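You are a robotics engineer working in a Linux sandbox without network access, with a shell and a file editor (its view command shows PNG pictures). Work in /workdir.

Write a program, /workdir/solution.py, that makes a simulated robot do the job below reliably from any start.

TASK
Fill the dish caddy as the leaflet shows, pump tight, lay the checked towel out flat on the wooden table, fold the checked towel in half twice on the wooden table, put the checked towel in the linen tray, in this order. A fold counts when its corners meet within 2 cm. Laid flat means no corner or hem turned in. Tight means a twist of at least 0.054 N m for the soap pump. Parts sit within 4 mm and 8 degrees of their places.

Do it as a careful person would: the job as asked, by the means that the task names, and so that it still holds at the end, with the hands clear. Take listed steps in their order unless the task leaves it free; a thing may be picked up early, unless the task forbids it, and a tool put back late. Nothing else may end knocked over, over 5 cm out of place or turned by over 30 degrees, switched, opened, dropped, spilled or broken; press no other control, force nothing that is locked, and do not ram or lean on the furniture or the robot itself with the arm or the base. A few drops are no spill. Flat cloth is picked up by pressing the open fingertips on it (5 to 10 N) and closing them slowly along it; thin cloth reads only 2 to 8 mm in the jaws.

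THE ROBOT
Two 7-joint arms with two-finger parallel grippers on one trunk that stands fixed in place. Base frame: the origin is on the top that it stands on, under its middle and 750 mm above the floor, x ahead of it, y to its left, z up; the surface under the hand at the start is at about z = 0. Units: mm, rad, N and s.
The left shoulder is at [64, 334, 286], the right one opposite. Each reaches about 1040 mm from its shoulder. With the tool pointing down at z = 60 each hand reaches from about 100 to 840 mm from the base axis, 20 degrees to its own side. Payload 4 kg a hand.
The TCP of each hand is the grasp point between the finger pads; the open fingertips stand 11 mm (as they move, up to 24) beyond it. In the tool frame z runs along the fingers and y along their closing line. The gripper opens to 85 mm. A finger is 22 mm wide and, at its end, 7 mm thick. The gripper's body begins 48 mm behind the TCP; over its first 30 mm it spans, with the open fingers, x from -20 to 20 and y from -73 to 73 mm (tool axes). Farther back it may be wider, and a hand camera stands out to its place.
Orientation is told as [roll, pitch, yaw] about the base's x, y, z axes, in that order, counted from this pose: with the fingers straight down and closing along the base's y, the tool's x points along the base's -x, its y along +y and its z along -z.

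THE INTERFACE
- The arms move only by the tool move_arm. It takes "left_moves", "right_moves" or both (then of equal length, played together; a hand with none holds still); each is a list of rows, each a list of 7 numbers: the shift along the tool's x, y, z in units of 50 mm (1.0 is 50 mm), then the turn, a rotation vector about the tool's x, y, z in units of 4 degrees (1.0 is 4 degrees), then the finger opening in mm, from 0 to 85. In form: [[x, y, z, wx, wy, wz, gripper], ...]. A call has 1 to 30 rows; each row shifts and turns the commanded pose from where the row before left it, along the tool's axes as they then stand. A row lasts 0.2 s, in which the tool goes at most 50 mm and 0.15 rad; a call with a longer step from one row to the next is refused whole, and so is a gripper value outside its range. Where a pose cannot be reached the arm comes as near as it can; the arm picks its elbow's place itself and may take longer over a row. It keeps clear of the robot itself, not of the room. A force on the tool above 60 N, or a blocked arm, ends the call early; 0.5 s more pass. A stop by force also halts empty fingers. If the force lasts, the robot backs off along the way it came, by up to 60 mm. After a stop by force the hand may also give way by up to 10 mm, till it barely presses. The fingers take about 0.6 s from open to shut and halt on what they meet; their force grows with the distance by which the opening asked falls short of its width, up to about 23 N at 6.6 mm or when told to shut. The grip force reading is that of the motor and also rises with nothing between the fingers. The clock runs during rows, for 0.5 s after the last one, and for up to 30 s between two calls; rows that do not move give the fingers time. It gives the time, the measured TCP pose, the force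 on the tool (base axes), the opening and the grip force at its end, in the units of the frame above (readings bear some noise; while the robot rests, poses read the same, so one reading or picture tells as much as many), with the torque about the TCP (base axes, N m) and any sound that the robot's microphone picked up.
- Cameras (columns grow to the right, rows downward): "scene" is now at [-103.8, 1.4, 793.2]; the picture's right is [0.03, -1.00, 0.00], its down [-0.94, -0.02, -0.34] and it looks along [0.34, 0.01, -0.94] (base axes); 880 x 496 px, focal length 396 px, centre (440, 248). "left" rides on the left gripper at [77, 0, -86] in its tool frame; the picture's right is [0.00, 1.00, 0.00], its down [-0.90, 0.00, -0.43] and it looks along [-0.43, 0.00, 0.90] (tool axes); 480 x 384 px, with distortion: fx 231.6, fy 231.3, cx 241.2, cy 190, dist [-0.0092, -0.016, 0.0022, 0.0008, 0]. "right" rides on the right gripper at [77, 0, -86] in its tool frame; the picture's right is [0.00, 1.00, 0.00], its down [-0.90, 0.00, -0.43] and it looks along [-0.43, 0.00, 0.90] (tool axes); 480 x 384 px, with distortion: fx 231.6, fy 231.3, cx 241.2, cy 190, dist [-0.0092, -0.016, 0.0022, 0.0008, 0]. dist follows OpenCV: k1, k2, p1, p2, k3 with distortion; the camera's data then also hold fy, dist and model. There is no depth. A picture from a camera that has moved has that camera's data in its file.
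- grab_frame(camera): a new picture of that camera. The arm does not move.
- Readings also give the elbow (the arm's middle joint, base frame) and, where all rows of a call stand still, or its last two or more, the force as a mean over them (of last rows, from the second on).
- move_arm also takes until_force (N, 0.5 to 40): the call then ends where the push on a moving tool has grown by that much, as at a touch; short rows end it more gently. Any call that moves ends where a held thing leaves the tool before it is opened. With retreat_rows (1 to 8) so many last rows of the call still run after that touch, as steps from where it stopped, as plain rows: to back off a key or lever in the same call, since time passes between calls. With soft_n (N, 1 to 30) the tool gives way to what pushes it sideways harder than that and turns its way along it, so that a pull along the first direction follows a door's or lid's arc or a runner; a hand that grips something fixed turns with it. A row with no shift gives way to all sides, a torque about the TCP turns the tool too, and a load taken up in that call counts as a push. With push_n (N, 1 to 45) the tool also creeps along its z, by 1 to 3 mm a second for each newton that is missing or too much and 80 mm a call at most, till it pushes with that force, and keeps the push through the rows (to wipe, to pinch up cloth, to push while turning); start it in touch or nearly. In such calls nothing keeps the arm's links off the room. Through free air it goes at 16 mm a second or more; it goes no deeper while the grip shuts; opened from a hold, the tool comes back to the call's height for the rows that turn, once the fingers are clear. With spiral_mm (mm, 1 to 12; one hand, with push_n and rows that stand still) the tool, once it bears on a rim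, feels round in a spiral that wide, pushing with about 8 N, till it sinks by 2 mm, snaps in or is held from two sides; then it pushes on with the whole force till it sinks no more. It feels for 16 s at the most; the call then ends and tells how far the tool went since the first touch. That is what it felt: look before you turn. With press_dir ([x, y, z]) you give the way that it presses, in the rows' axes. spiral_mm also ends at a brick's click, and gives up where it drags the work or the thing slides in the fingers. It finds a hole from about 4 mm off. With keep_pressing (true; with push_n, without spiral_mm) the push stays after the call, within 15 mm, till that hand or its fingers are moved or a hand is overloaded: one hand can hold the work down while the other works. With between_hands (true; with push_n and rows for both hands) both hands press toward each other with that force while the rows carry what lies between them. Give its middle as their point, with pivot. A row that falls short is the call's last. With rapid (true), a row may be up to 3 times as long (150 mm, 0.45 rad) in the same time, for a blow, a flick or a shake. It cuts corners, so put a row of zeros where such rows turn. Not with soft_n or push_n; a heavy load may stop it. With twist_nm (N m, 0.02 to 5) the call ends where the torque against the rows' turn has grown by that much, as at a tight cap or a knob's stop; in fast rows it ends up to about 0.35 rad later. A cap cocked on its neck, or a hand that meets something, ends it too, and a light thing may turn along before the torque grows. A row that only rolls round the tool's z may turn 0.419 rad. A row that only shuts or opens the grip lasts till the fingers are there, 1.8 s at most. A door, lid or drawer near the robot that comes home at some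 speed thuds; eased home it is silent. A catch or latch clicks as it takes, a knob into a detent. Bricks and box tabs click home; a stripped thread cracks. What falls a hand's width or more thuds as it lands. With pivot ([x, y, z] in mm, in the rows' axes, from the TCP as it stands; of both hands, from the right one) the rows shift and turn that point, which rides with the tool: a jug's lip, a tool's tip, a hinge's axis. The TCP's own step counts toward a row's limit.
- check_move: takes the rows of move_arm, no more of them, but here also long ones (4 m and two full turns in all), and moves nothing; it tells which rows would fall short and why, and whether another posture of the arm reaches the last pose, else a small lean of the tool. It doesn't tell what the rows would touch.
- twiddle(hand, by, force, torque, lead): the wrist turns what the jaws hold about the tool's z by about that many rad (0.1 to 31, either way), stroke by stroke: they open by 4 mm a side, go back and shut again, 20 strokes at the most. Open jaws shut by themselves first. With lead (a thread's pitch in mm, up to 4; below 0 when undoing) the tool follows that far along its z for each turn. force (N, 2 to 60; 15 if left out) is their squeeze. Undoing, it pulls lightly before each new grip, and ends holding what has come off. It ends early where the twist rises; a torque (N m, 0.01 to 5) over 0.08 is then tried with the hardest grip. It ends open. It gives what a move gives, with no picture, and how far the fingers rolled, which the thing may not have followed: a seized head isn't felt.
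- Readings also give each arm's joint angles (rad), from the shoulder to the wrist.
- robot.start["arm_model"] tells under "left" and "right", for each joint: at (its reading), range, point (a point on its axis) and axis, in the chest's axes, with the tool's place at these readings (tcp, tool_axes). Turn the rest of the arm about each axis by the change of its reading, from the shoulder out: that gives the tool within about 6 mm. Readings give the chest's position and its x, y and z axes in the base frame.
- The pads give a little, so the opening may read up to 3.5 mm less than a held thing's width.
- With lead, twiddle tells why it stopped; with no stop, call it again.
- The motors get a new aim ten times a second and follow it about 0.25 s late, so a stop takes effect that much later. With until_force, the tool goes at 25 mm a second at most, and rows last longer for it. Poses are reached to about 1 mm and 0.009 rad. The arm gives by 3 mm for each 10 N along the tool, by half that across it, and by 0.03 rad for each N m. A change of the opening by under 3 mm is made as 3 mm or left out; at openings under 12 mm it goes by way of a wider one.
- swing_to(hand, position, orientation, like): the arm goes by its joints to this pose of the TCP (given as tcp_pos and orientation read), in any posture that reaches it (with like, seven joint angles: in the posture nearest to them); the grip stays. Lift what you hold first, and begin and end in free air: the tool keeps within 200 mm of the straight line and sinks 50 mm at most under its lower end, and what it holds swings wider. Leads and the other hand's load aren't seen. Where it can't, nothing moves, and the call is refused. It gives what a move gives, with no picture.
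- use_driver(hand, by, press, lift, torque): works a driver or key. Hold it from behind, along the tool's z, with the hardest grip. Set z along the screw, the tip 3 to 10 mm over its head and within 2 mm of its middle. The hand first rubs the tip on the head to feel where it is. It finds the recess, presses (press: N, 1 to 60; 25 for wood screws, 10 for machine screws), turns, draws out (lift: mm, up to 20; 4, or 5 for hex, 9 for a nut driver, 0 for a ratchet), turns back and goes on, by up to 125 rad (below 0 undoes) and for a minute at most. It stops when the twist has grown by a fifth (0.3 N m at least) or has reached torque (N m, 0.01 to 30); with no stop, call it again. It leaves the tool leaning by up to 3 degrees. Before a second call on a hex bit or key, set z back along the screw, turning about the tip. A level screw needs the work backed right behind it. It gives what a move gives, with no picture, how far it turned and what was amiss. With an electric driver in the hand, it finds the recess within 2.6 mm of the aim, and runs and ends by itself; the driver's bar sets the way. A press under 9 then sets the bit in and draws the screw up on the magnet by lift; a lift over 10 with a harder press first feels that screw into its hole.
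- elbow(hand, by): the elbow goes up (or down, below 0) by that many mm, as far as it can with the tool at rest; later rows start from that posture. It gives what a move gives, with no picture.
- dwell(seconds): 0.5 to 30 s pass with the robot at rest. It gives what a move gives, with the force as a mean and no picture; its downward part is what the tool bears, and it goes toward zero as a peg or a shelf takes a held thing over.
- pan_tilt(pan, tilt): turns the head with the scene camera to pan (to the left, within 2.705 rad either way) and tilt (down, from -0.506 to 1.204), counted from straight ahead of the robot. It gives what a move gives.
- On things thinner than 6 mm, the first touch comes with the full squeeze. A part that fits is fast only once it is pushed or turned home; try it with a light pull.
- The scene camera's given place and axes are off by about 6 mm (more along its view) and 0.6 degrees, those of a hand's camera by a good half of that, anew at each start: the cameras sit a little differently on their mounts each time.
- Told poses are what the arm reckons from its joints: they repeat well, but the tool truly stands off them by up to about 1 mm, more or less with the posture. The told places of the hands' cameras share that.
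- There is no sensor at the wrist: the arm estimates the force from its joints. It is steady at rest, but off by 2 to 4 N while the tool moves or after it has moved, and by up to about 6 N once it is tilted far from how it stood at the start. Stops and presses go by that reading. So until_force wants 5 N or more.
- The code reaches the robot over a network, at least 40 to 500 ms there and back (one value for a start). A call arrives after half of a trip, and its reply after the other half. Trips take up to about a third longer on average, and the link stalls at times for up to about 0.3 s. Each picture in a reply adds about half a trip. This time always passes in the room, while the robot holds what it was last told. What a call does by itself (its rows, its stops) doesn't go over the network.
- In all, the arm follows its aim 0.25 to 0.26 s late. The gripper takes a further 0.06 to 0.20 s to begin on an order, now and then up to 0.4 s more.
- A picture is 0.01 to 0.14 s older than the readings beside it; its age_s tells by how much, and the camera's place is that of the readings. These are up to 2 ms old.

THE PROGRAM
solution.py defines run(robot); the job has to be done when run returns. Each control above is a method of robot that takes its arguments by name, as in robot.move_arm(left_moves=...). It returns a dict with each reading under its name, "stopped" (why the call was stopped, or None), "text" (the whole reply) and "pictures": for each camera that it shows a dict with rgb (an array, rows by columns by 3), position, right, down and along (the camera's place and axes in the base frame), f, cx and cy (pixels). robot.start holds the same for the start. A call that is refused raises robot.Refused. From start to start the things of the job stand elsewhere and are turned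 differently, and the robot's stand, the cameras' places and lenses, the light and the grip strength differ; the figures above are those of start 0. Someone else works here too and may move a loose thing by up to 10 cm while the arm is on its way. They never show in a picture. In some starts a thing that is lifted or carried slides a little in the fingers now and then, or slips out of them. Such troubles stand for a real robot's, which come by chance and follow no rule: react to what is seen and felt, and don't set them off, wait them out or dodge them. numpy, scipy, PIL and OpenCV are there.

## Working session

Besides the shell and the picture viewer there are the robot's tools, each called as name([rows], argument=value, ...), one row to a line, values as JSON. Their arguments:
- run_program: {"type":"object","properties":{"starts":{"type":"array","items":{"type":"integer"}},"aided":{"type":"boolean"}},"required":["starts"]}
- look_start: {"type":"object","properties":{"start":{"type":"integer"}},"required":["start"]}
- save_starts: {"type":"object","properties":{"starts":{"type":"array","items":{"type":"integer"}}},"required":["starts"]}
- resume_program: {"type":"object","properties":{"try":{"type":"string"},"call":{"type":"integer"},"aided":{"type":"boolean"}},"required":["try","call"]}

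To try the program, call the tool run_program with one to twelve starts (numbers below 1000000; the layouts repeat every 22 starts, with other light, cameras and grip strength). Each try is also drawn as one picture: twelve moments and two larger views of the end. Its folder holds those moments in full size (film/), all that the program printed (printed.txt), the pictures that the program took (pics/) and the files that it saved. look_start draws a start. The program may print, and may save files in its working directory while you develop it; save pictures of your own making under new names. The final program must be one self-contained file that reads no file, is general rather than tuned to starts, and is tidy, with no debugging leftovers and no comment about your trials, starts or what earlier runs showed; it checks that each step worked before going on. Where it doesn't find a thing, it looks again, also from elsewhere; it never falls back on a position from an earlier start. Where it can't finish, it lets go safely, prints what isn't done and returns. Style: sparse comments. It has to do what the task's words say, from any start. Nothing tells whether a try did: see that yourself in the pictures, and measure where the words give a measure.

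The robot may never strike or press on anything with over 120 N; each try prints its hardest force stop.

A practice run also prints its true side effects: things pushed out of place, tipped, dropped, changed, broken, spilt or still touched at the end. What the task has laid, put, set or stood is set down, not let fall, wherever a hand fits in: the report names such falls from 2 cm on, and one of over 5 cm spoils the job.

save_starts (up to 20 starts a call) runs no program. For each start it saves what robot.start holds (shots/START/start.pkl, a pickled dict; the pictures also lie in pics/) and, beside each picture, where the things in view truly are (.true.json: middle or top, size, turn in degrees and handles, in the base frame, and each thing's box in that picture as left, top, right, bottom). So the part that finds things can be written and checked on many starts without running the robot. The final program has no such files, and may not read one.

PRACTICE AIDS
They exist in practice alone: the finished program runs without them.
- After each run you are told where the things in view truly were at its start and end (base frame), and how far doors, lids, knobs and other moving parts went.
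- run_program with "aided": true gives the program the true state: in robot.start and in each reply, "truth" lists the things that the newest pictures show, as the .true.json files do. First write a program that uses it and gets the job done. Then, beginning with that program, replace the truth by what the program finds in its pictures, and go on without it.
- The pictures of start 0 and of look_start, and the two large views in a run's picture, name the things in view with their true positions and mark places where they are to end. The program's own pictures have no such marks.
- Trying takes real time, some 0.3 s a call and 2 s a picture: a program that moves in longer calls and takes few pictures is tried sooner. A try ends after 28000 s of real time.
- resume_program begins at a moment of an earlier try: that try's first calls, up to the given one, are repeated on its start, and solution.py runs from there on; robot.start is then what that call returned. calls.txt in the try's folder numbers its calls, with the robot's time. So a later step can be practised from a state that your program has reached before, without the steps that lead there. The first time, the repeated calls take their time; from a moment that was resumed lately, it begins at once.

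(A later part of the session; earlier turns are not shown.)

View /workdir/out/a.png

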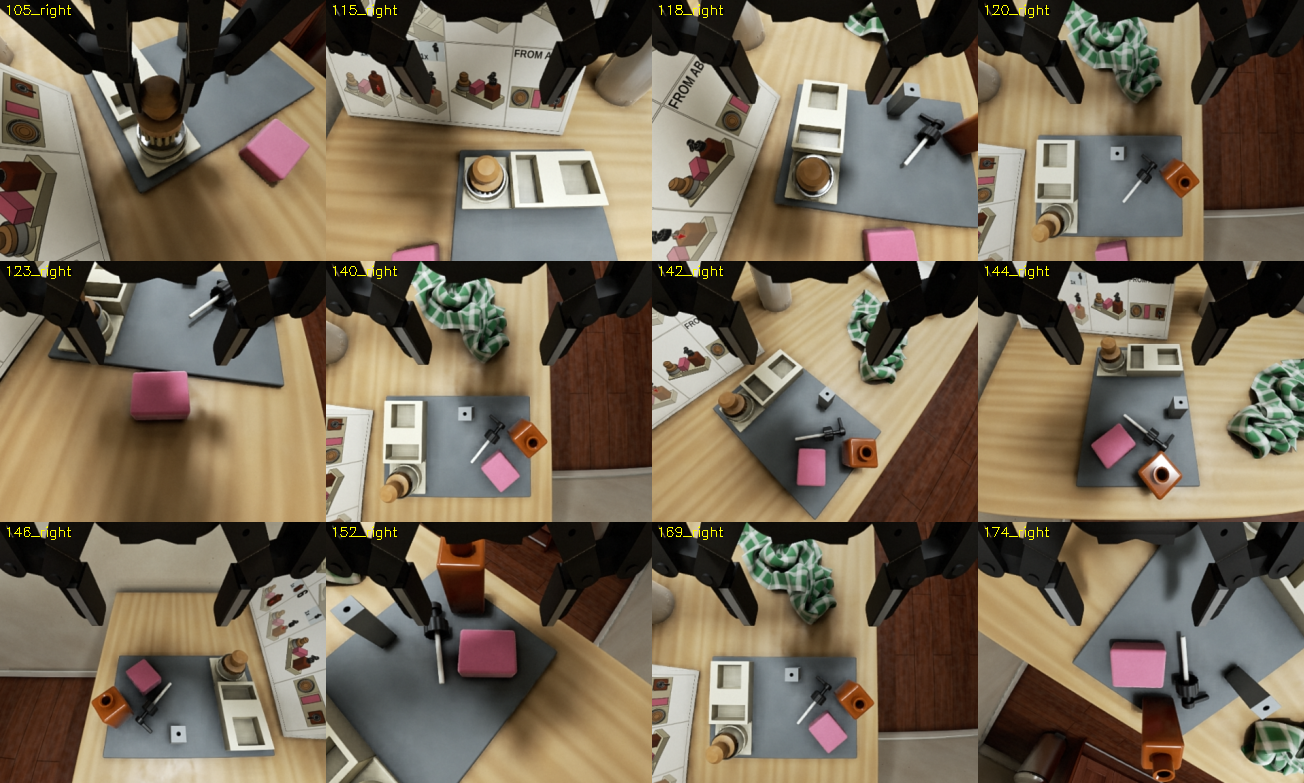

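```bash
cd /workdir; ls dev; wc -l dev/*.py; cat dev/core.py
```

```text
base0.py
caddy.py
cloth.py
core.py
dbg.py
exp_move.py
exp_screw.py
exp_survey.py
lg.sh
mk.sh
mont.py
parts.py
run_caddy.py
shapes.py
sheet.py
t1.py
t10.py
t11.py
t12.py
t13.py
t14.py
t15.py
t16.py
t17.py
t2.py
t3.py
t4.py
t5.py
t6.py
t7.py
t8.py
t9.py
tr.py
util.py
zoom.py
   24 dev/base0.py
  338 dev/caddy.py
  153 dev/cloth.py
  363 dev/core.py
   31 dev/dbg.py
   73 dev/exp_move.py
   13 dev/exp_screw.py
   19 dev/exp_survey.py
   18 dev/mont.py
  186 dev/parts.py
    6 dev/run_caddy.py
  265 dev/shapes.py
   18 dev/sheet.py
   11 dev/t1.py
   28 dev/t10.py
    7 dev/t11.py
   36 dev/t12.py
   13 dev/t13.py
   16 dev/t14.py
   10 dev/t15.py
   13 dev/t16.py
   13 dev/t17.py
   18 dev/t2.py
   14 dev/t3.py
   13 dev/t4.py
   17 dev/t5.py
   10 dev/t6.py
   63 dev/t7.py
    8 dev/t8.py
   21 dev/t9.py
   18 dev/tr.py
   10 dev/util.py
   25 dev/zoom.py
 1871 total
import collections
import contextlib
import functools
import itertools
import math

import cv2
import numpy as np
from scipy import ndimage, spatial
from scipy.spatial.transform import Rotation

UP = np.array([0.0, 0.0, 1.0])
POINTING_DOWN = np.diag([-1.0, 1.0, -1.0])
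HANDS = ("left", "right")
OPEN = 85.0
WRIST = 309.0
LENS = np.array([77.0, 0.0, -86.0])


class Failed(Exception):
    """A step did not work."""


class Slipped(Failed):
    """A held thing left the fingers."""


# ---------------------------------------------------------------- geometry

def vec(*a):
    return np.array(a, float)


def norm(v):
    return float(np.linalg.norm(v))


def unit(v):
    return np.asarray(v, float) / max(norm(v), 1e-9)


def rot(v):
    return Rotation.from_rotvec(np.asarray(v, float)).as_matrix()


def rotvec(R):
    return Rotation.from_matrix(R).as_rotvec()


def rz(a):
    c, s = math.cos(a), math.sin(a)
    return np.array([[c, -s, 0], [s, c, 0], [0, 0, 1.0]])


def heading(v):
    return math.atan2(v[1], v[0])


def flat(a):
    return vec(math.cos(a), math.sin(a), 0)


def wrap(a, period=2 * math.pi):
    return (a + period / 2) % period - period / 2


def at_height(p, z):
    return vec(p[0], p[1], z)


def level_grid(low, high, res, z):
    x, y = np.meshgrid(np.arange(low[0], high[0], res), np.arange(low[1], high[1], res), indexing="ij")
    return np.stack([x, y, np.full(x.shape, float(z))], -1)


def disc(radius):
    n = 2 * int(round(radius)) + 1
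    return cv2.getStructuringElement(cv2.MORPH_ELLIPSE, (n, n))


def down(yaw=0.0, lean=0.0):
    """Tool axes: fingers down, their tips leaning by `lean` toward the heading `yaw`."""
    return rz(yaw) @ rot([0, -lean, 0]) @ POINTING_DOWN


def spin_between(A, B):
    rel = B @ A.T
    return math.atan2(rel[1, 0] - rel[0, 1], rel[0, 0] + rel[1, 1])


def blend(start, goal, fractions, laps=0):
    """Poses on the straight line, with `laps` more turns about the vertical, and the angle turned."""
    (p0, R0), (p1, R1) = start, goal
    spin = spin_between(R0, R1)
    rest = rotvec(rz(-spin) @ R1 @ R0.T)
    spin += laps * 2 * math.pi
    return [(p0 + (p1 - p0) * t, rz(spin * t) @ rot(rest * t) @ R0) for t in fractions], abs(spin) + norm(rest)


def eased(n):
    t = np.arange(1, n + 1) / n
    return t * t * (3 - 2 * t)


# ---------------------------------------------------------------- the robot

def tip_length(width):
    """How far the fingertips stand beyond the TCP."""
    return 24 - 13 * ((width - 10) / 75) ** 2


def hand_blocks(width):
    """Convex pieces of fingers and palm in the tool frame, as (z, y from, y to, half x) sections."""
    e, g = tip_length(width), width / 2
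    finger = [[(e, g, g + 7, 11), (e - 18, g, g + 13, 11), (e - 38, g, g + 15, 11)],
              [(e - 36, g + 1, g + 17, 14), (e - 50, g + 1, g + 23, 17), (e - 62, g + 1, g + 31, 18)],
              [(e - 52, g, g + 20, 19), (-80, 8, 48 + g * 0.6, 19), (-100, 8, 48 + g * 0.4, 19)]]
    blocks = [[(x, s * y, z) for z, a, b, half in part for y in (a, b) for x in (-half, half)]
              for part in finger for s in (-1, 1)]
    blocks.append([(x, y, z) for z, half in ((-48, 20), (-100, 36)) for y in (-32, 32) for x in (-half, half)])
    return [np.array(b, float) for b in blocks]


class Arm:
    """Kinematics of one arm."""

    def __init__(self, model, chest):
        self.zero = np.array(model["at"])
        self.limit = np.array(model["range"])
        self.point = np.array(model["point"]) + chest
        self.axis = np.array([unit(a) for a in model["axis"]])
        self.tcp = np.array(model["tcp"]) + chest
        self.axes = np.array(model["tool_axes"]).T

    def forward(self, q):
        turns = Rotation.from_rotvec(self.axis * (q - self.zero)[:, None]).as_matrix()
        R, t, points, axes = np.eye(3), np.zeros(3), [], []
        for p, a, T in zip(self.point, self.axis, turns):
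            points.append(R @ p + t)
            axes.append(R @ a)
            t = R @ (p - T @ p) + t
            R = R @ T
        return R @ self.tcp + t, R @ self.axes, np.array(points), np.array(axes)

    def follow(self, q, p, R, steps=8):
        """The joint angles nearest to q that reach the pose, and the miss in mm."""
        miss = 1e9
        for _ in range(steps):
            tp, tR, points, axes = self.forward(q)
            err = np.r_[p - tp, 300 * rotvec(R @ tR.T)]
            miss = norm(err)
            if miss < 0.5:
                break
            J = np.vstack([np.cross(axes, tp - points).T, 300 * axes.T])
            step = J.T @ np.linalg.solve(J @ J.T + 100 * np.eye(6), err)
            q = q + step * min(1, 0.5 / max(norm(step), 1e-9))
        return q, miss

    def margin(self, q):
        return float(np.min(np.minimum(q - self.limit[:, 0], self.limit[:, 1] - q)))

    def solve(self, p, R):
        """The elbow-up posture for a pose and its margin to the joints' ends (below 0: out of reach)."""
        out = heading(p - WRIST * R[:, 2] - self.point[0])
        q = vec(out * np.sign(self.axis[0, 2]), 0.4, 0, 1.6, 0, 1.15, 0)
        _, tR, _, axes = self.forward(q)
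        q[6] = spin_between(tR, R) * np.sign(axes[6, 2])
        q, miss = self.follow(q, p, R, 25)
        q = wrap(q)
        return q, min(self.margin(q), q[3] - 0.3) if miss < 2 else -1.0


class View:
    """A picture with its camera."""

    def __init__(self, picture):
        self.tool = None
        self.rgb = np.ascontiguousarray(picture["rgb"])
        self.h, self.w = self.rgb.shape[:2]
        self.pos = np.array(picture["position"], float)
        u, _, vt = np.linalg.svd(np.array([picture[k] for k in ("right", "down", "along")], float).T)
        self.R = u @ vt
        self.f = vec(picture["f"], picture.get("fy", picture["f"]))
        self.c = vec(picture["cx"], picture["cy"]) - 0.5
        self.dist = np.array(picture.get("dist", np.zeros(5)), float)
        self.told = self.pos, self.R
        self.free = np.ones((self.h, self.w), np.uint8)

    def mount(self, offset):
        """Corrects the camera's place by a shift (mm) and a turn (mrad) in its own axes."""
        pos, R = self.told
        self.pos, self.R = pos + R @ offset[:3], R @ rot(offset[3:] / 1000)

    def mask_hand(self, p, R, width):
        self.tool = p, R
        for block in hand_blocks(width):
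            hull = cv2.convexHull(np.clip(self.project(p + block @ R.T), -2000, 2000).astype(np.int32))
            cv2.fillConvexPoly(self.free, hull, 0)
        self.free = cv2.erode(self.free, disc(10))

    def sees(self, P):
        uv = self.project(P)
        u, v = np.rint(uv[..., 0]).astype(int), np.rint(uv[..., 1]).astype(int)
        inside = (u >= 2) & (u < self.w - 2) & (v >= 2) & (v < self.h - 2) & ((P - self.pos) @ self.R[:, 2] > 20)
        return inside & (self.free[np.clip(v, 0, self.h - 1), np.clip(u, 0, self.w - 1)] > 0)

    def distort(self, n):
        k1, k2, p1, p2, k3 = self.dist
        x, y = n[..., 0], n[..., 1]
        r2 = np.minimum(x * x + y * y, 2.2)
        k = 1 + r2 * (k1 + r2 * (k2 + r2 * k3))
        return np.stack([x * k + 2 * p1 * x * y + p2 * (r2 + 2 * x * x),
                         y * k + 2 * p2 * x * y + p1 * (r2 + 2 * y * y)], -1)

    def project(self, P):
        c = (np.asarray(P, float) - self.pos) @ self.R
        return self.distort(c[..., :2] / np.maximum(c[..., 2:], 1.0)) * self.f + self.c

    def rays(self, uv):
        goal = (np.asarray(uv, float) - self.c) / self.f
        n = goal.copy()
        for _ in range(6):
            n += goal - self.distort(n)
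        d = np.concatenate([n, np.ones(n.shape[:-1] + (1,))], -1) @ self.R.T
        return d / np.linalg.norm(d, axis=-1, keepdims=True)

    def on_plane(self, uv, z=0.0):
        d = self.rays(uv)
        return self.pos + d * (z - self.pos[2]) / np.minimum(d[..., 2:], -1e-3)


class Rig:
    """Moves the hands along poses and takes pictures."""

    def __init__(self, robot):
        self.robot = robot
        self.now = robot.start
        chest = np.array(robot.start["chest position"])
        self.arm = {h: Arm(robot.start["arm_model"][h], chest) for h in HANDS}
        self.grip = {h: OPEN if self.width(h) > 20 else 0.0 for h in HANDS}
        self.offset = {camera: np.zeros(6) for camera in HANDS + ("scene",)}

    def pos(self, hand):
        return np.array(self.now[hand + "_tcp_pos"], float)

    def axes(self, hand):
        return Rotation.from_euler("xyz", self.now[hand + "_orientation"]).as_matrix() @ POINTING_DOWN

    def pose(self, hand):
        return self.pos(hand), self.axes(hand)

    def joints(self, hand):
        return np.array(self.now[hand + "_joint angles"], float)

    def width(self, hand):
        return self.now[hand + "_width"]

    def force(self, hand):
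        return np.array(self.now[hand + "_wrist_force"], float)

    def call(self, name, **args):
        try:
            self.now = getattr(self.robot, name)(**args)
        except self.robot.Refused as why:
            raise Failed(f"{name} was refused: {why}")
        stopped = self.now["stopped"]
        if stopped and "left the tool" in stopped:
            raise Slipped(stopped)
        return stopped

    def look(self, camera):
        view = View(self.robot.grab_frame(camera=camera)["pictures"][camera])
        view.mount(self.offset[camera])
        if camera in HANDS:
            view.mask_hand(*self.pose(camera), self.width(camera))
        return view

    def trace(self, paths, grips=None, **options):
        """Sends each hand through its list of poses, one row each. Returns why it stopped, if it did."""
        rows = {}
        for hand, poses in paths.items():
            p0, R0 = self.pose(hand)
            rows[hand] = []
            for i, (p, R) in enumerate(poses):
                grip = self.grip[hand] if grips is None else grips[i]
                row = *(R0.T @ (p - p0) / 50), *(rotvec(R0.T @ R) / math.radians(4)), grip
                rows[hand].append([float(x) for x in row])
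                p0, R0 = p, R
            self.grip[hand] = rows[hand][-1][-1]
        for i in range(0, max(map(len, rows.values())), 30):
            stopped = self.call("move_arm", **{h + "_moves": r[i:i + 30] for h, r in rows.items()}, **options)
            if stopped:
                return stopped
        return None

    def route(self, hand, goal):
        """Which way round the wrist should turn: (margin to the joints' ends, laps, angle)."""
        arm, start, options = self.arm[hand], self.pose(hand), []
        for laps in (0, 1, -1):
            angle = blend(start, goal, [], laps)[1]
            if laps and (angle > 7.5 or options[0][0] >= 0):
                continue
            n = math.ceil(max(angle / 0.4, norm(goal[0] - start[0]) / 70, 1))
            q, worst = self.joints(hand), 0.0
            for p, R in blend(start, goal, np.arange(1, n + 1) / n, laps)[0]:
                q, miss = arm.follow(q, p, R)
                worst = min(worst, arm.margin(q), 0 if miss < 3 else -1)
            options.append((worst, laps, angle))
        return max(options, key=lambda o: o[0] - 0.01 * o[2])

    def move(self, goals, step=45, ease=False, **options):
        """Straight lines to a pose for one hand or both. A stop that was not asked for is a failure."""
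        routes = {h: self.route(h, goal) for h, goal in goals.items()}
        rows = max(max(norm(goals[h][0] - self.pos(h)) / step, r[2] / 0.14) for h, r in routes.items())
        n = max(1, math.ceil(rows * (1.5 if ease else 1)))
        fractions = eased(n) if ease else np.arange(1, n + 1) / n
        stopped = self.trace({h: blend(self.pose(h), goal, fractions, routes[h][1])[0]
                              for h, goal in goals.items()}, **options)
        if options:
            return stopped
        if stopped:
            raise Failed(stopped)
        for hand, (p, R) in goals.items():
            if norm(self.pos(hand) - p) > 12 or norm(rotvec(self.axes(hand).T @ R)) > 0.12:
                raise Failed(f"the {hand} hand fell short of its goal")
        return None

    def shift(self, hands, by, **options):
        return self.move({h: (self.pos(h) + by, self.axes(h)) for h in hands}, **options)

    def set_grip(self, hands, width):
        self.trace({h: [self.pose(h)] for h in hands}, [width])

    def raise_elbow(self, hand):
        best = self.arm[hand].forward(self.arm[hand].solve(*self.pose(hand))[0])[2][3]
        elbow = np.array(self.now[hand + "_elbow"])
        if norm(elbow - best) > 110 and best[2] > elbow[2] + 10:
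            self.call("elbow", hand=hand, by=float(best[2] - elbow[2]))

    def fly(self, goals, height):
        """Up to a safe height, across, and down to the goals."""
        low = {h: (at_height(self.pos(h), height), self.axes(h)) for h in goals if self.pos(h)[2] < height - 5}
        if low:
            self.move(low)
        across = {h: (at_height(p, max(p[2], height)), R) for h, (p, R) in goals.items()}
        for hand, (p, R) in across.items():
            self.raise_elbow(hand)
            if self.route(hand, (p, R))[0] < -0.08:
                self.swing(hand, p, R)
        self.move(across)
        for hand in goals:
            self.raise_elbow(hand)
        if any(p[2] < height for p, _ in goals.values()):
            self.move(goals)

    def swing(self, hand, p, R):
        """Changes the arm's posture by its joints, well above the table."""
        high = 330
        if self.pos(hand)[2] < high - 5:
            self.move({hand: (at_height(self.pos(hand), high), self.axes(hand))})
        p = at_height(p, max(p[2], high))
        self.call("swing_to", hand=hand, position=p.tolist(), like=self.arm[hand].solve(p, R)[0].tolist(),
                  orientation=Rotation.from_matrix(R @ POINTING_DOWN).as_euler("xyz").tolist())
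```

```bash
cd /workdir; cat dev/shapes.py; cat dev/cloth.py
```

```text
# ---------------------------------------------------------------- rigid things

def box(size, middle=(0, 0, 0)):
    return np.array([(x, y, z) for x in (-1, 1) for y in (-1, 1) for z in (-1, 1)]) * vec(*size) / 2 + middle


def lathe(*rings, middle=(0, 0, 0), sides=32):
    """Points of a round solid from (radius, height) pairs."""
    return np.array([r * flat(a) + z * UP for r, z in rings for a in np.arange(sides) * 2 * math.pi / sides]) + middle


def pillow(size, radius, middle=(0, 0, 0)):
    """Points of a box with round edges."""
    return np.array([c + radius * unit(np.sign(c) * d) for c in box(vec(*size) - 2 * radius)
                     for d in itertools.product((0, 1), repeat=3) if any(d)]) + middle


def frame(size, middle):
    return box((*size, 0), middle)[[0, 2, 6, 4]]


class Shape:
    """Convex solids, each with a tone, and closed lines that show on their tops."""

    def __init__(self, solids, marks=(), spacing=4.5):
        self.corners = np.vstack([points for points, _ in solids])
        self.tones = [tone for _, tone in solids]
        self.planes, self.cores, edges = [], [], []
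        for k, (points, _) in enumerate(solids):
            hull = spatial.ConvexHull(points)
            self.planes.append(np.unique(hull.equations.round(5), axis=0))
            self.cores.append(points.mean(0) + 0.55 * (points[::len(points) // 17 | 1] - points.mean(0)))
            normal = hull.equations[:, :3]
            for i, (face, near) in enumerate(zip(hull.simplices, hull.neighbors)):
                edges += [(*points[np.delete(face, n)], normal[i], normal[j], k)
                          for n, j in enumerate(near) if j > i and normal[i] @ normal[j] < 0.9999]
        edges += [(a, b, UP, 0 * UP, -1) for line in marks for a, b in zip(line, np.roll(line, 1, 0))]
        samples = [(a + (b - a) * (i + 0.5) / n, (b - a) / n, one, other, vec(k, 0, 0))
                   for a, b, one, other, k in edges for n in [math.ceil(norm(b - a) / spacing)] for i in range(n)]
        self.point, self.step, self.one, self.other, owner = np.array(samples).transpose(1, 0, 2)
        self.owner = owner[:, 0].astype(int)
        self.sharp = np.sum(self.one * self.other, 1) < 0.8


class Thing:
    """A shape at a place."""

    def __init__(self, shape, p=(0, 0, 0), R=np.eye(3)):
        self.shape, self.p, self.R, self.score = shape, np.array(p, float), R, 0.0

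    def world(self, P):
        return self.p + np.asarray(P) @ self.R.T

    def own(self, P):
        return (P - self.p) @ self.R

    def nudged(self, x):
        return Thing(self.shape, self.p + x[:3], rot(x[3:6] / 1000) @ self.R)

    def on(self, frame):
        return Thing(self.shape, frame.world(self.p), frame.R @ self.R)

    def within(self, frame):
        return Thing(self.shape, frame.own(self.p), frame.R.T @ self.R)

    def tilt(self):
        return math.acos(np.clip(self.R[2, 2], -1, 1))

    def distance(self, P):
        P = self.own(P)
        return np.min([(P @ planes[:, :3].T + planes[:, 3]).max(-1) for planes in self.shape.planes], 0)

    def hides(self, P, eye):
        P, eye, hidden = self.own(P), self.own(eye), np.zeros(len(P), bool)
        for planes in self.shape.planes:
            start = P @ planes[:, :3].T + planes[:, 3] + 0.15
            slope = (eye - P) @ planes[:, :3].T + 1e-9
            cut = -start / slope
            hidden |= np.where(slope < 0, cut, 0).max(1).clip(0) < np.where(slope > 0, cut, 1).min(1)
        return hidden

    def contour(self, eye, others=()):
        """Which edge samples show from the eye, and which of them bound their solid."""
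        s = self.shape
        to = self.own(eye) - s.point
        one, other = np.sum(s.one * to, 1) > 0, np.sum(s.other * to, 1) > 0
        index = np.flatnonzero((one != other) | (one & other & s.sharp))
        for thing in (self, *others):
            index = index[~thing.hides(self.world(s.point[index]), eye)]
        return index, (one != other)[index] & (s.owner[index] >= 0)


def ramp(x, low, high):
    return np.clip((x - low) / (high - low), 0, 1)


def features(view):
    """A picture's shades for finding edges, and how much each pixel looks like each tone."""
    c = cv2.GaussianBlur(view.rgb.astype(np.float32), (0, 0), 0.6)
    log = np.log(c + 8)
    light, red, yellow, blue = log.mean(2), log[..., 0] - log[..., 1], log[..., 1] - log[..., 2], log[..., 2].copy()
    grey, usual = ramp(yellow, 0.3, 0.18) * ramp(red, 0.35, 0.2), np.median(light[view.free > 0])
    return {"shades": np.dstack([c.mean(2), c[..., 0] - c[..., 1], c[..., 2] - c[..., 1]]),
            "grey": grey,
            "cream": ramp(light - usual, 0, 0.35) * grey,
            "slate": ramp(light - usual, 0.15, -0.25) * grey,
            "white": ramp(cv2.morphologyEx(blue, cv2.MORPH_TOPHAT, disc(9)), 0.1, 0.4) * grey,
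            "black": ramp(light, 4.5, 3.8) * ramp(red, 0.5, 0.3),
            "wood": ramp(yellow, 0.14, 0.26) * ramp(red, 0.65, 0.5),
            "pink": ramp(red, 0.18, 0.32) * ramp(yellow, 0.12, 0.02),
            "orange": ramp(red, 0.36, 0.56) * ramp(yellow, 0.05, 0.2)}


def pick(image, uv):
    uv = uv.astype(np.float32)
    return cv2.remap(image, uv[..., 0], uv[..., 1], cv2.INTER_LINEAR)


class Match:
    """A thing's contour in a picture, each sample snapped to the best edge across it."""

    def __init__(self, thing, view, reach, others=()):
        s, f = thing.shape, features(view)
        index, bounding = thing.contour(view.pos, others)
        seen = view.sees(thing.world(s.point[index]))
        index, bounding = index[seen], bounding[seen]
        self.view, self.own = view, s.point[index]
        P = thing.world(self.own)
        self.uv = view.project(P)
        t = view.project(P + s.step[index] @ thing.R.T) - self.uv
        length = np.linalg.norm(t, axis=1) + 1e-6
        t /= length[:, None]
        self.normal = np.c_[t[:, 1], -t[:, 0]]
        inside = view.project(thing.world(np.array([c.mean(0) for c in s.cores])[s.owner[index]]))
        self.normal *= np.sign(np.sum(self.normal * (self.uv - inside), 1) + 1e-9)[:, None]
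        self.length = length * ((P - view.pos) @ view.R[:, 2]) / view.f[0]
        self.off = self.strength = np.zeros(len(index))
        if not len(index):
            return
        steps = np.arange(-reach - 1.5, reach + 1.6, 0.5)
        line = self.uv[:, None] + steps[:, None] * self.normal[:, None]
        shades = sum(pick(f["shades"], line + a * t[:, None]) for a in (-1, 0, 1)) / 3
        edge = np.linalg.norm(shades[:, 2:] - shades[:, :-2], axis=2) / (shades[..., 0].mean(1, keepdims=True) + 15)
        liking = np.sqrt(edge) * np.exp(-(steps[1:-1] / reach) ** 2)
        for k, tone in enumerate(s.tones):
            rows = bounding & (s.owner[index] == k)
            if rows.any():
                within, without = (pick(f[tone], line[rows, 1:-1] + d * self.normal[rows, None]) for d in (-1.5, 1.5))
                liking[rows] *= 0.3 + 0.3 * within + np.maximum(within - without, 0)
        peak = (edge[:, 1:-1] >= edge[:, 2:]) & (edge[:, 1:-1] >= edge[:, :-2])
        k = np.argmax(liking[:, 1:-1] * peak, 1) + 1
        a, b, c = (edge[np.arange(len(k)), k + d] for d in (-1, 0, 1))
        self.off = np.clip(steps[k + 1] + 0.25 * (a - c) / np.minimum(a - 2 * b + c, -1e-9), -reach, reach)
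        self.strength = peak.any(1) * b * b / (b * b + 0.05 ** 2)

    def misses(self, thing):
        return np.sum((self.view.project(thing.world(self.own)) - self.uv) * self.normal, 1) - self.off


def settle(place, spread, views, others=(), reaches=(6, 4, 3, 2, 1.5)):
    """The parameters x, each of a likely size `spread`, with which the thing place(x) fits the pictures."""
    x, spread = np.zeros(len(spread)), np.array(spread, float)
    for reach in reaches:
        matches = [Match(place(x), view, reach, others) for view in views]
        weight = np.concatenate([m.strength * m.length for m in matches]) / 30
        misses = [np.concatenate([m.misses(thing) for m in matches])
                  for thing in map(place, [x, *(x + np.eye(len(x)) * 1e-3)])]
        r, J, dx = misses[0], (np.array(misses[1:]) - misses[0]).T / 1e-3, 0 * x
        for _ in range(5):
            w = weight / (1 + ((r + J @ dx) / (reach / 2.5)) ** 2) ** 2
            dx = -np.linalg.solve(J.T @ (J * w[:, None]) + np.diag(spread ** -2), J.T @ (w * r) + x / spread ** 2)
        x = x + dx
    return rate(place(x), views, others)


def rate(thing, views, others=()):
    """Scores a thing from 0 to 1 by the edges and tones at its place."""
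    matches = [Match(thing, view, 2, others) for view in views]
    length = np.concatenate([m.length for m in matches])
    edges = length @ np.concatenate([m.strength * np.exp(-m.off ** 2) for m in matches]) / (length.sum() + 40)
    tones = []
    for core, tone in zip(thing.shape.cores, thing.shape.tones):
        P, values = thing.world(core), []
        for view in views:
            seen = view.sees(P) & ~np.any([o.hides(P, view.pos) for o in others], 0)
            values += list(pick(features(view)[tone], view.project(P)[None])[0][seen])
        tones += [np.mean(values)] if values else []
    thing.score = float(edges * math.sqrt(np.mean(tones))) if tones else 0.0
    return thing


def refine(thing, views, others=(), spread=(10, 10, 6, 150, 150, 200)):
    return settle(thing.nudged, spread, views, others)


class Evidence:
    """The edges and tones of several pictures, gathered in a block of space over the table."""

    STOREY, WAYS = 4.0, 8

    def __init__(self, views, low, high, tones, res=2.5, top=108):
        self.low, self.res = vec(*low[:2], 0), res
        self.grid = level_grid(low, high, res, 0)
        levels = np.arange(0, top, self.STOREY)
        self.edges = np.zeros((len(levels), self.WAYS, *self.grid.shape[:2]), np.float32)
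        self.tones = {tone: np.zeros_like(self.edges[:, 0]) for tone in tones}
        for k, z in enumerate(levels):
            count = np.zeros(self.grid.shape[:2], np.float32)
            for view in views:
                uv, seen = view.project(self.grid + z * UP), view.sees(self.grid + z * UP)
                shades = pick(features(view)["shades"], uv)
                gx, gy = (g / (cv2.blur(shades[..., 0], (5, 5))[..., None] + 15) for g in np.gradient(shades, axis=(0, 1)))
                xx, yy, xy = ((a * b).sum(2) for a, b in ((gx, gx), (gy, gy), (gx, gy)))
                for way in range(self.WAYS):
                    a = 2 * math.pi * way / self.WAYS
                    across = np.maximum((yy - xx) * math.cos(a) - 2 * xy * math.sin(a) - 0.5 * (xx + yy), 0)
                    self.edges[k, way] += seen * cv2.dilate(across / (across + 0.06 ** 2 + 0.1 * (xx + yy)), disc(1))
                for tone in tones:
                    self.tones[tone][k] += seen * pick(features(view)[tone], uv)
                count += seen
            for volume in (self.edges, *self.tones.values()):
                volume[k] /= np.maximum(count, min(2, len(views)))

    def gather(self, layers, P, weights):
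        total = np.zeros(self.grid.shape[:2], np.float32)
        nx, ny = total.shape
        for layer, (i, j), w in zip(layers, np.rint(P[:, :2] / self.res).astype(int), weights / np.sum(weights)):
            if abs(i) < nx and abs(j) < ny:
                total[max(-i, 0):nx - max(i, 0), max(-j, 0):ny - max(j, 0)] += \
                    w * layer[max(i, 0):nx + min(i, 0), max(j, 0):ny + min(j, 0)]
        return total

    def level(self, P):
        return np.clip(np.rint(P[:, 2] / self.STOREY).astype(int), 0, len(self.edges) - 1)

    def guesses(self, shape, rests, count):
        """The likeliest poses of a shape among its ways to rest: (axes, turns about the vertical, floors)."""
        found = []
        for rest, yaws, floors in rests:
            index = Thing(shape, R=rest).contour(UP * 5000)[0]
            step = shape.step[index] @ rest.T
            index = index[np.abs(step[:, 2]) < 0.7 * np.linalg.norm(step, axis=1)]
            index = index[::len(index) // 90 + 1]
            for yaw, floor in itertools.product(yaws, floors):
                R = rz(yaw) @ rest
                thing = Thing(shape, UP * (floor - (shape.corners @ R[2]).min()), R)
                P, step = thing.world(shape.point[index]), shape.step[index] @ R.T
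                ways = np.rint(np.arctan2(step[:, 1], step[:, 0]) / math.pi * self.WAYS).astype(int) % self.WAYS
                score = self.gather([self.edges[k, w] for k, w in zip(self.level(P), ways)], P, np.linalg.norm(step, axis=1))
                cores = [(thing.world(core[::2]), tone) for core, tone in zip(shape.cores, shape.tones)]
                P = np.vstack([core for core, _ in cores])
                score *= self.gather([self.tones[tone][k] for core, tone in cores for k in self.level(core)], P, np.ones(len(P)))
                for _ in range(2):
                    i, j = np.unravel_index(np.argmax(score), score.shape)
                    found.append(Thing(shape, thing.p + self.grid[i, j], R))
                    found[-1].score = float(score[i, j])
                    score[max(i - 6, 0):i + 7, max(j - 6, 0):j + 7] = 0
        best = []
        for thing in sorted(found, key=lambda t: -t.score):
            if len(best) < count and sum(norm(thing.p - b.p) < 20 for b in best) < 0.6 * count:
                best.append(thing)
        return best


# ---------------------------------------------------------------- seeing the towel

LENGTH, BREADTH, CHECK = 466.0, 300.0, 33.3
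DIAGONAL = math.hypot(LENGTH, BREADTH)


def tints(rgb, blur=0.8):
    """Log ratios that don't depend on brightness: green over red, and red over blue."""
    log = np.log(cv2.GaussianBlur(rgb.astype(np.float32), (0, 0), blur) + 8)
    return log[..., 1] - log[..., 0], log[..., 0] - log[..., 2]


def largest(mask):
    n, labels, stats, _ = cv2.connectedComponentsWithStats(mask.astype(np.uint8))
    return labels == 1 + np.argmax(stats[1:, cv2.CC_STAT_AREA]) if n > 1 else mask.astype(bool)


class Plan:
    """A picture laid onto a level plane: rows run along x, columns along y."""

    def __init__(self, view, low, high, res, z):
        self.low, self.res, self.z = vec(*low[:2]), res, z
        self.points = level_grid(low, high, res, z)
        uv = view.project(self.points).astype(np.float32)
        self.rgb = cv2.remap(view.rgb, uv[..., 0], uv[..., 1], cv2.INTER_LINEAR)
        self.seen = view.sees(self.points)

    def sample(self, image, P):
        index = (np.asarray(P)[..., :2] - self.low) / self.res
        return ndimage.map_coordinates(image.astype(np.float32), np.moveaxis(index, -1, 0), order=1)

    def outline(self, mask):
        contours = cv2.findContours(mask.astype(np.uint8), cv2.RETR_EXTERNAL, cv2.CHAIN_APPROX_NONE)[0]
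        c = max(contours, key=len)[:, 0]
        return self.points[c[:, 1], c[:, 0]]


class Corner:
    """A place to pinch: a tip, the way into the cloth and, at a true corner, its two hems."""

    def __init__(self, point, inward, hems=None, score=0.0):
        self.point, self.inward, self.hems, self.score = point, unit(inward), hems, score


def fit_line(points):
    middle = points.mean(0)
    _, s, vt = np.linalg.svd(points - middle, full_matrices=False)
    return middle, vt[0], s[1] / math.sqrt(len(points))


def crossing(p, d, q, e):
    return p + d * np.linalg.lstsq(np.c_[d, -e], q - p, rcond=None)[0][0]


class Cloth(Plan):
    """The towel as it lies on the table."""

    def __init__(self, view, low, high, res=1.5, z=2.0):
        super().__init__(view, low, high, res, z)
        self.green, warm = tints(self.rgb)
        green = cv2.morphologyEx(((self.green > 0.3) & self.seen).astype(np.uint8), cv2.MORPH_OPEN, disc(1))
        body = largest(cv2.morphologyEx(green, cv2.MORPH_CLOSE, disc(14 / res)))
        if body.sum() * res ** 2 < 1500:
            raise Failed("the towel is not in sight")
        away = ndimage.distance_transform_edt(~body) * res
        white = np.percentile(warm[body & self.seen], 90)
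        wood = warm[(away > 14) & (away < 60) & self.seen & (warm > white + 0.15)]
        limit = white + 0.45 * ((np.median(wood) if wood.size else white + 0.6) - white)
        mask = (((warm < limit) | (green > 0)) & (away < 15) & self.seen).astype(np.uint8)
        mask = cv2.morphologyEx(cv2.morphologyEx(mask, cv2.MORPH_CLOSE, disc(2)), cv2.MORPH_OPEN, disc(2))
        self.mask = ndimage.binary_fill_holes(largest(mask))
        self.area = self.mask.sum() * res ** 2
        self.edge = self.outline(self.mask)
        self.centre = self.points[self.mask].mean(0)
        self.corners = self.find_corners()

    def weave(self, point, a, b, size=62):
        """How well the checks run along a and b, undisturbed, in the square at point (0 to 1)."""
        t = np.arange(4, size, 2.0)
        P = point + t[:, None, None] * a + t[None, :, None] * b
        if self.sample(self.seen, P).mean() < 0.9:
            return 0.0
        patch = self.sample(self.green, P)
        patch = (patch - patch.mean()) / (np.linalg.norm(patch - patch.mean()) + 1e-6)
        period, phase = (g.reshape(-1, 1) for g in np.meshgrid(CHECK * vec(0.9, 1, 1.1, 1.2), np.arange(0, 1, 0.05)))
        stripes = np.clip((np.abs((t / period - phase) % 1 - 0.5) - 0.15) * 8 + 0.5, 0, 1)
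        along_a, along_b = (stripes[np.argmax(stripes @ (m - m.mean()) / stripes.std(1))]
                            for m in (patch.mean(1), patch.mean(0)))
        model = np.outer(along_a, along_b)
        return float(np.sum(patch * model) / (np.linalg.norm(model - model.mean()) + 1e-6))

    def tips(self, span=30):
        """Indices of the outline's sharpest outward points."""
        k = int(span / self.res / 1.15)
        chord = (np.roll(self.edge, k, 0) + np.roll(self.edge, -k, 0)) / 2
        sharp = np.linalg.norm(chord - self.edge, axis=1) * (self.sample(self.mask, chord) > 0.5)
        peaks = (sharp == ndimage.maximum_filter1d(sharp, 2 * k, mode="wrap")) & (sharp > 0.35 * span)
        return np.flatnonzero(peaks)

    def find_corners(self):
        """The towel's own corners that lie flat and free: square, straight and true to the weave."""
        found, steps = [], np.arange(1, int(70 / self.res))
        clear = cv2.erode(self.seen.astype(np.uint8), disc(3), borderValue=0)
        for i in self.tips():
            tip, lines = self.edge[i], []
            for way in (1, -1):
                side = self.edge[(i + way * steps) % len(self.edge)]
                r = np.linalg.norm(side - tip, axis=1)
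                side = side[(r > 7) & (r < 52)]
                if len(side) > 12 and r.max() > 48 and self.sample(clear, side).mean() > 0.9:
                    middle, d, rms = fit_line(side)
                    lines.append((middle, d * np.sign(d @ (middle - tip)), rms))
            if len(lines) < 2:
                continue
            (p, a, rms_a), (q, b, rms_b) = lines
            point = crossing(p, a, q, b)
            if max(rms_a, rms_b) < 2.2 and abs(a @ b) < 0.34 and norm(point - tip) < 9:
                score = self.weave(point, a, b)
                if score > 0.6 and all(norm(point - c.point) > 20 for c in found):
                    found.append(Corner(point, a + b, (a, b), score))
        return found

    def extremity(self, way, near=None):
        """The outline's farthest point along a direction, as a place to pinch."""
        edge = self.edge if near is None else self.edge[np.linalg.norm(self.edge - near, axis=1) < 90]
        if not len(edge):
            raise Failed("the towel is not where it was")
        point = edge[np.argmax(edge @ way)]
        around = self.points[self.mask & (np.linalg.norm(self.points - point, axis=-1) < 45)]
        return Corner(point, around.mean(0) - point)

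    def corner_near(self, point, reach):
        near = [c for c in self.corners if norm(c.point - point) < reach]
        return min(near, key=lambda c: norm(c.point - point), default=None)

    def long_hems(self):
        """Pairs of corners (left one first) with a long hem stretched between them."""
        pairs = []
        for a in self.corners:
            for b in self.corners:
                d = a.point - b.point
                if d[1] > 0 and -70 < norm(d) - LENGTH < 25 and \
                        max(h @ unit(d) for h in b.hems) > 0.9 and max(-h @ unit(d) for h in a.hems) > 0.9:
                    pairs.append((a, b))
        return pairs

    def dent(self, ring):
        """How far the outline strays from the polygon through these points, in mm."""
        polygon = np.array(ring, np.float32)[:, :2].copy()
        off = [cv2.pointPolygonTest(polygon, (float(p[0]), float(p[1])), True) for p in self.edge[::2]]
        return float(np.percentile(np.abs(off), 98))
```

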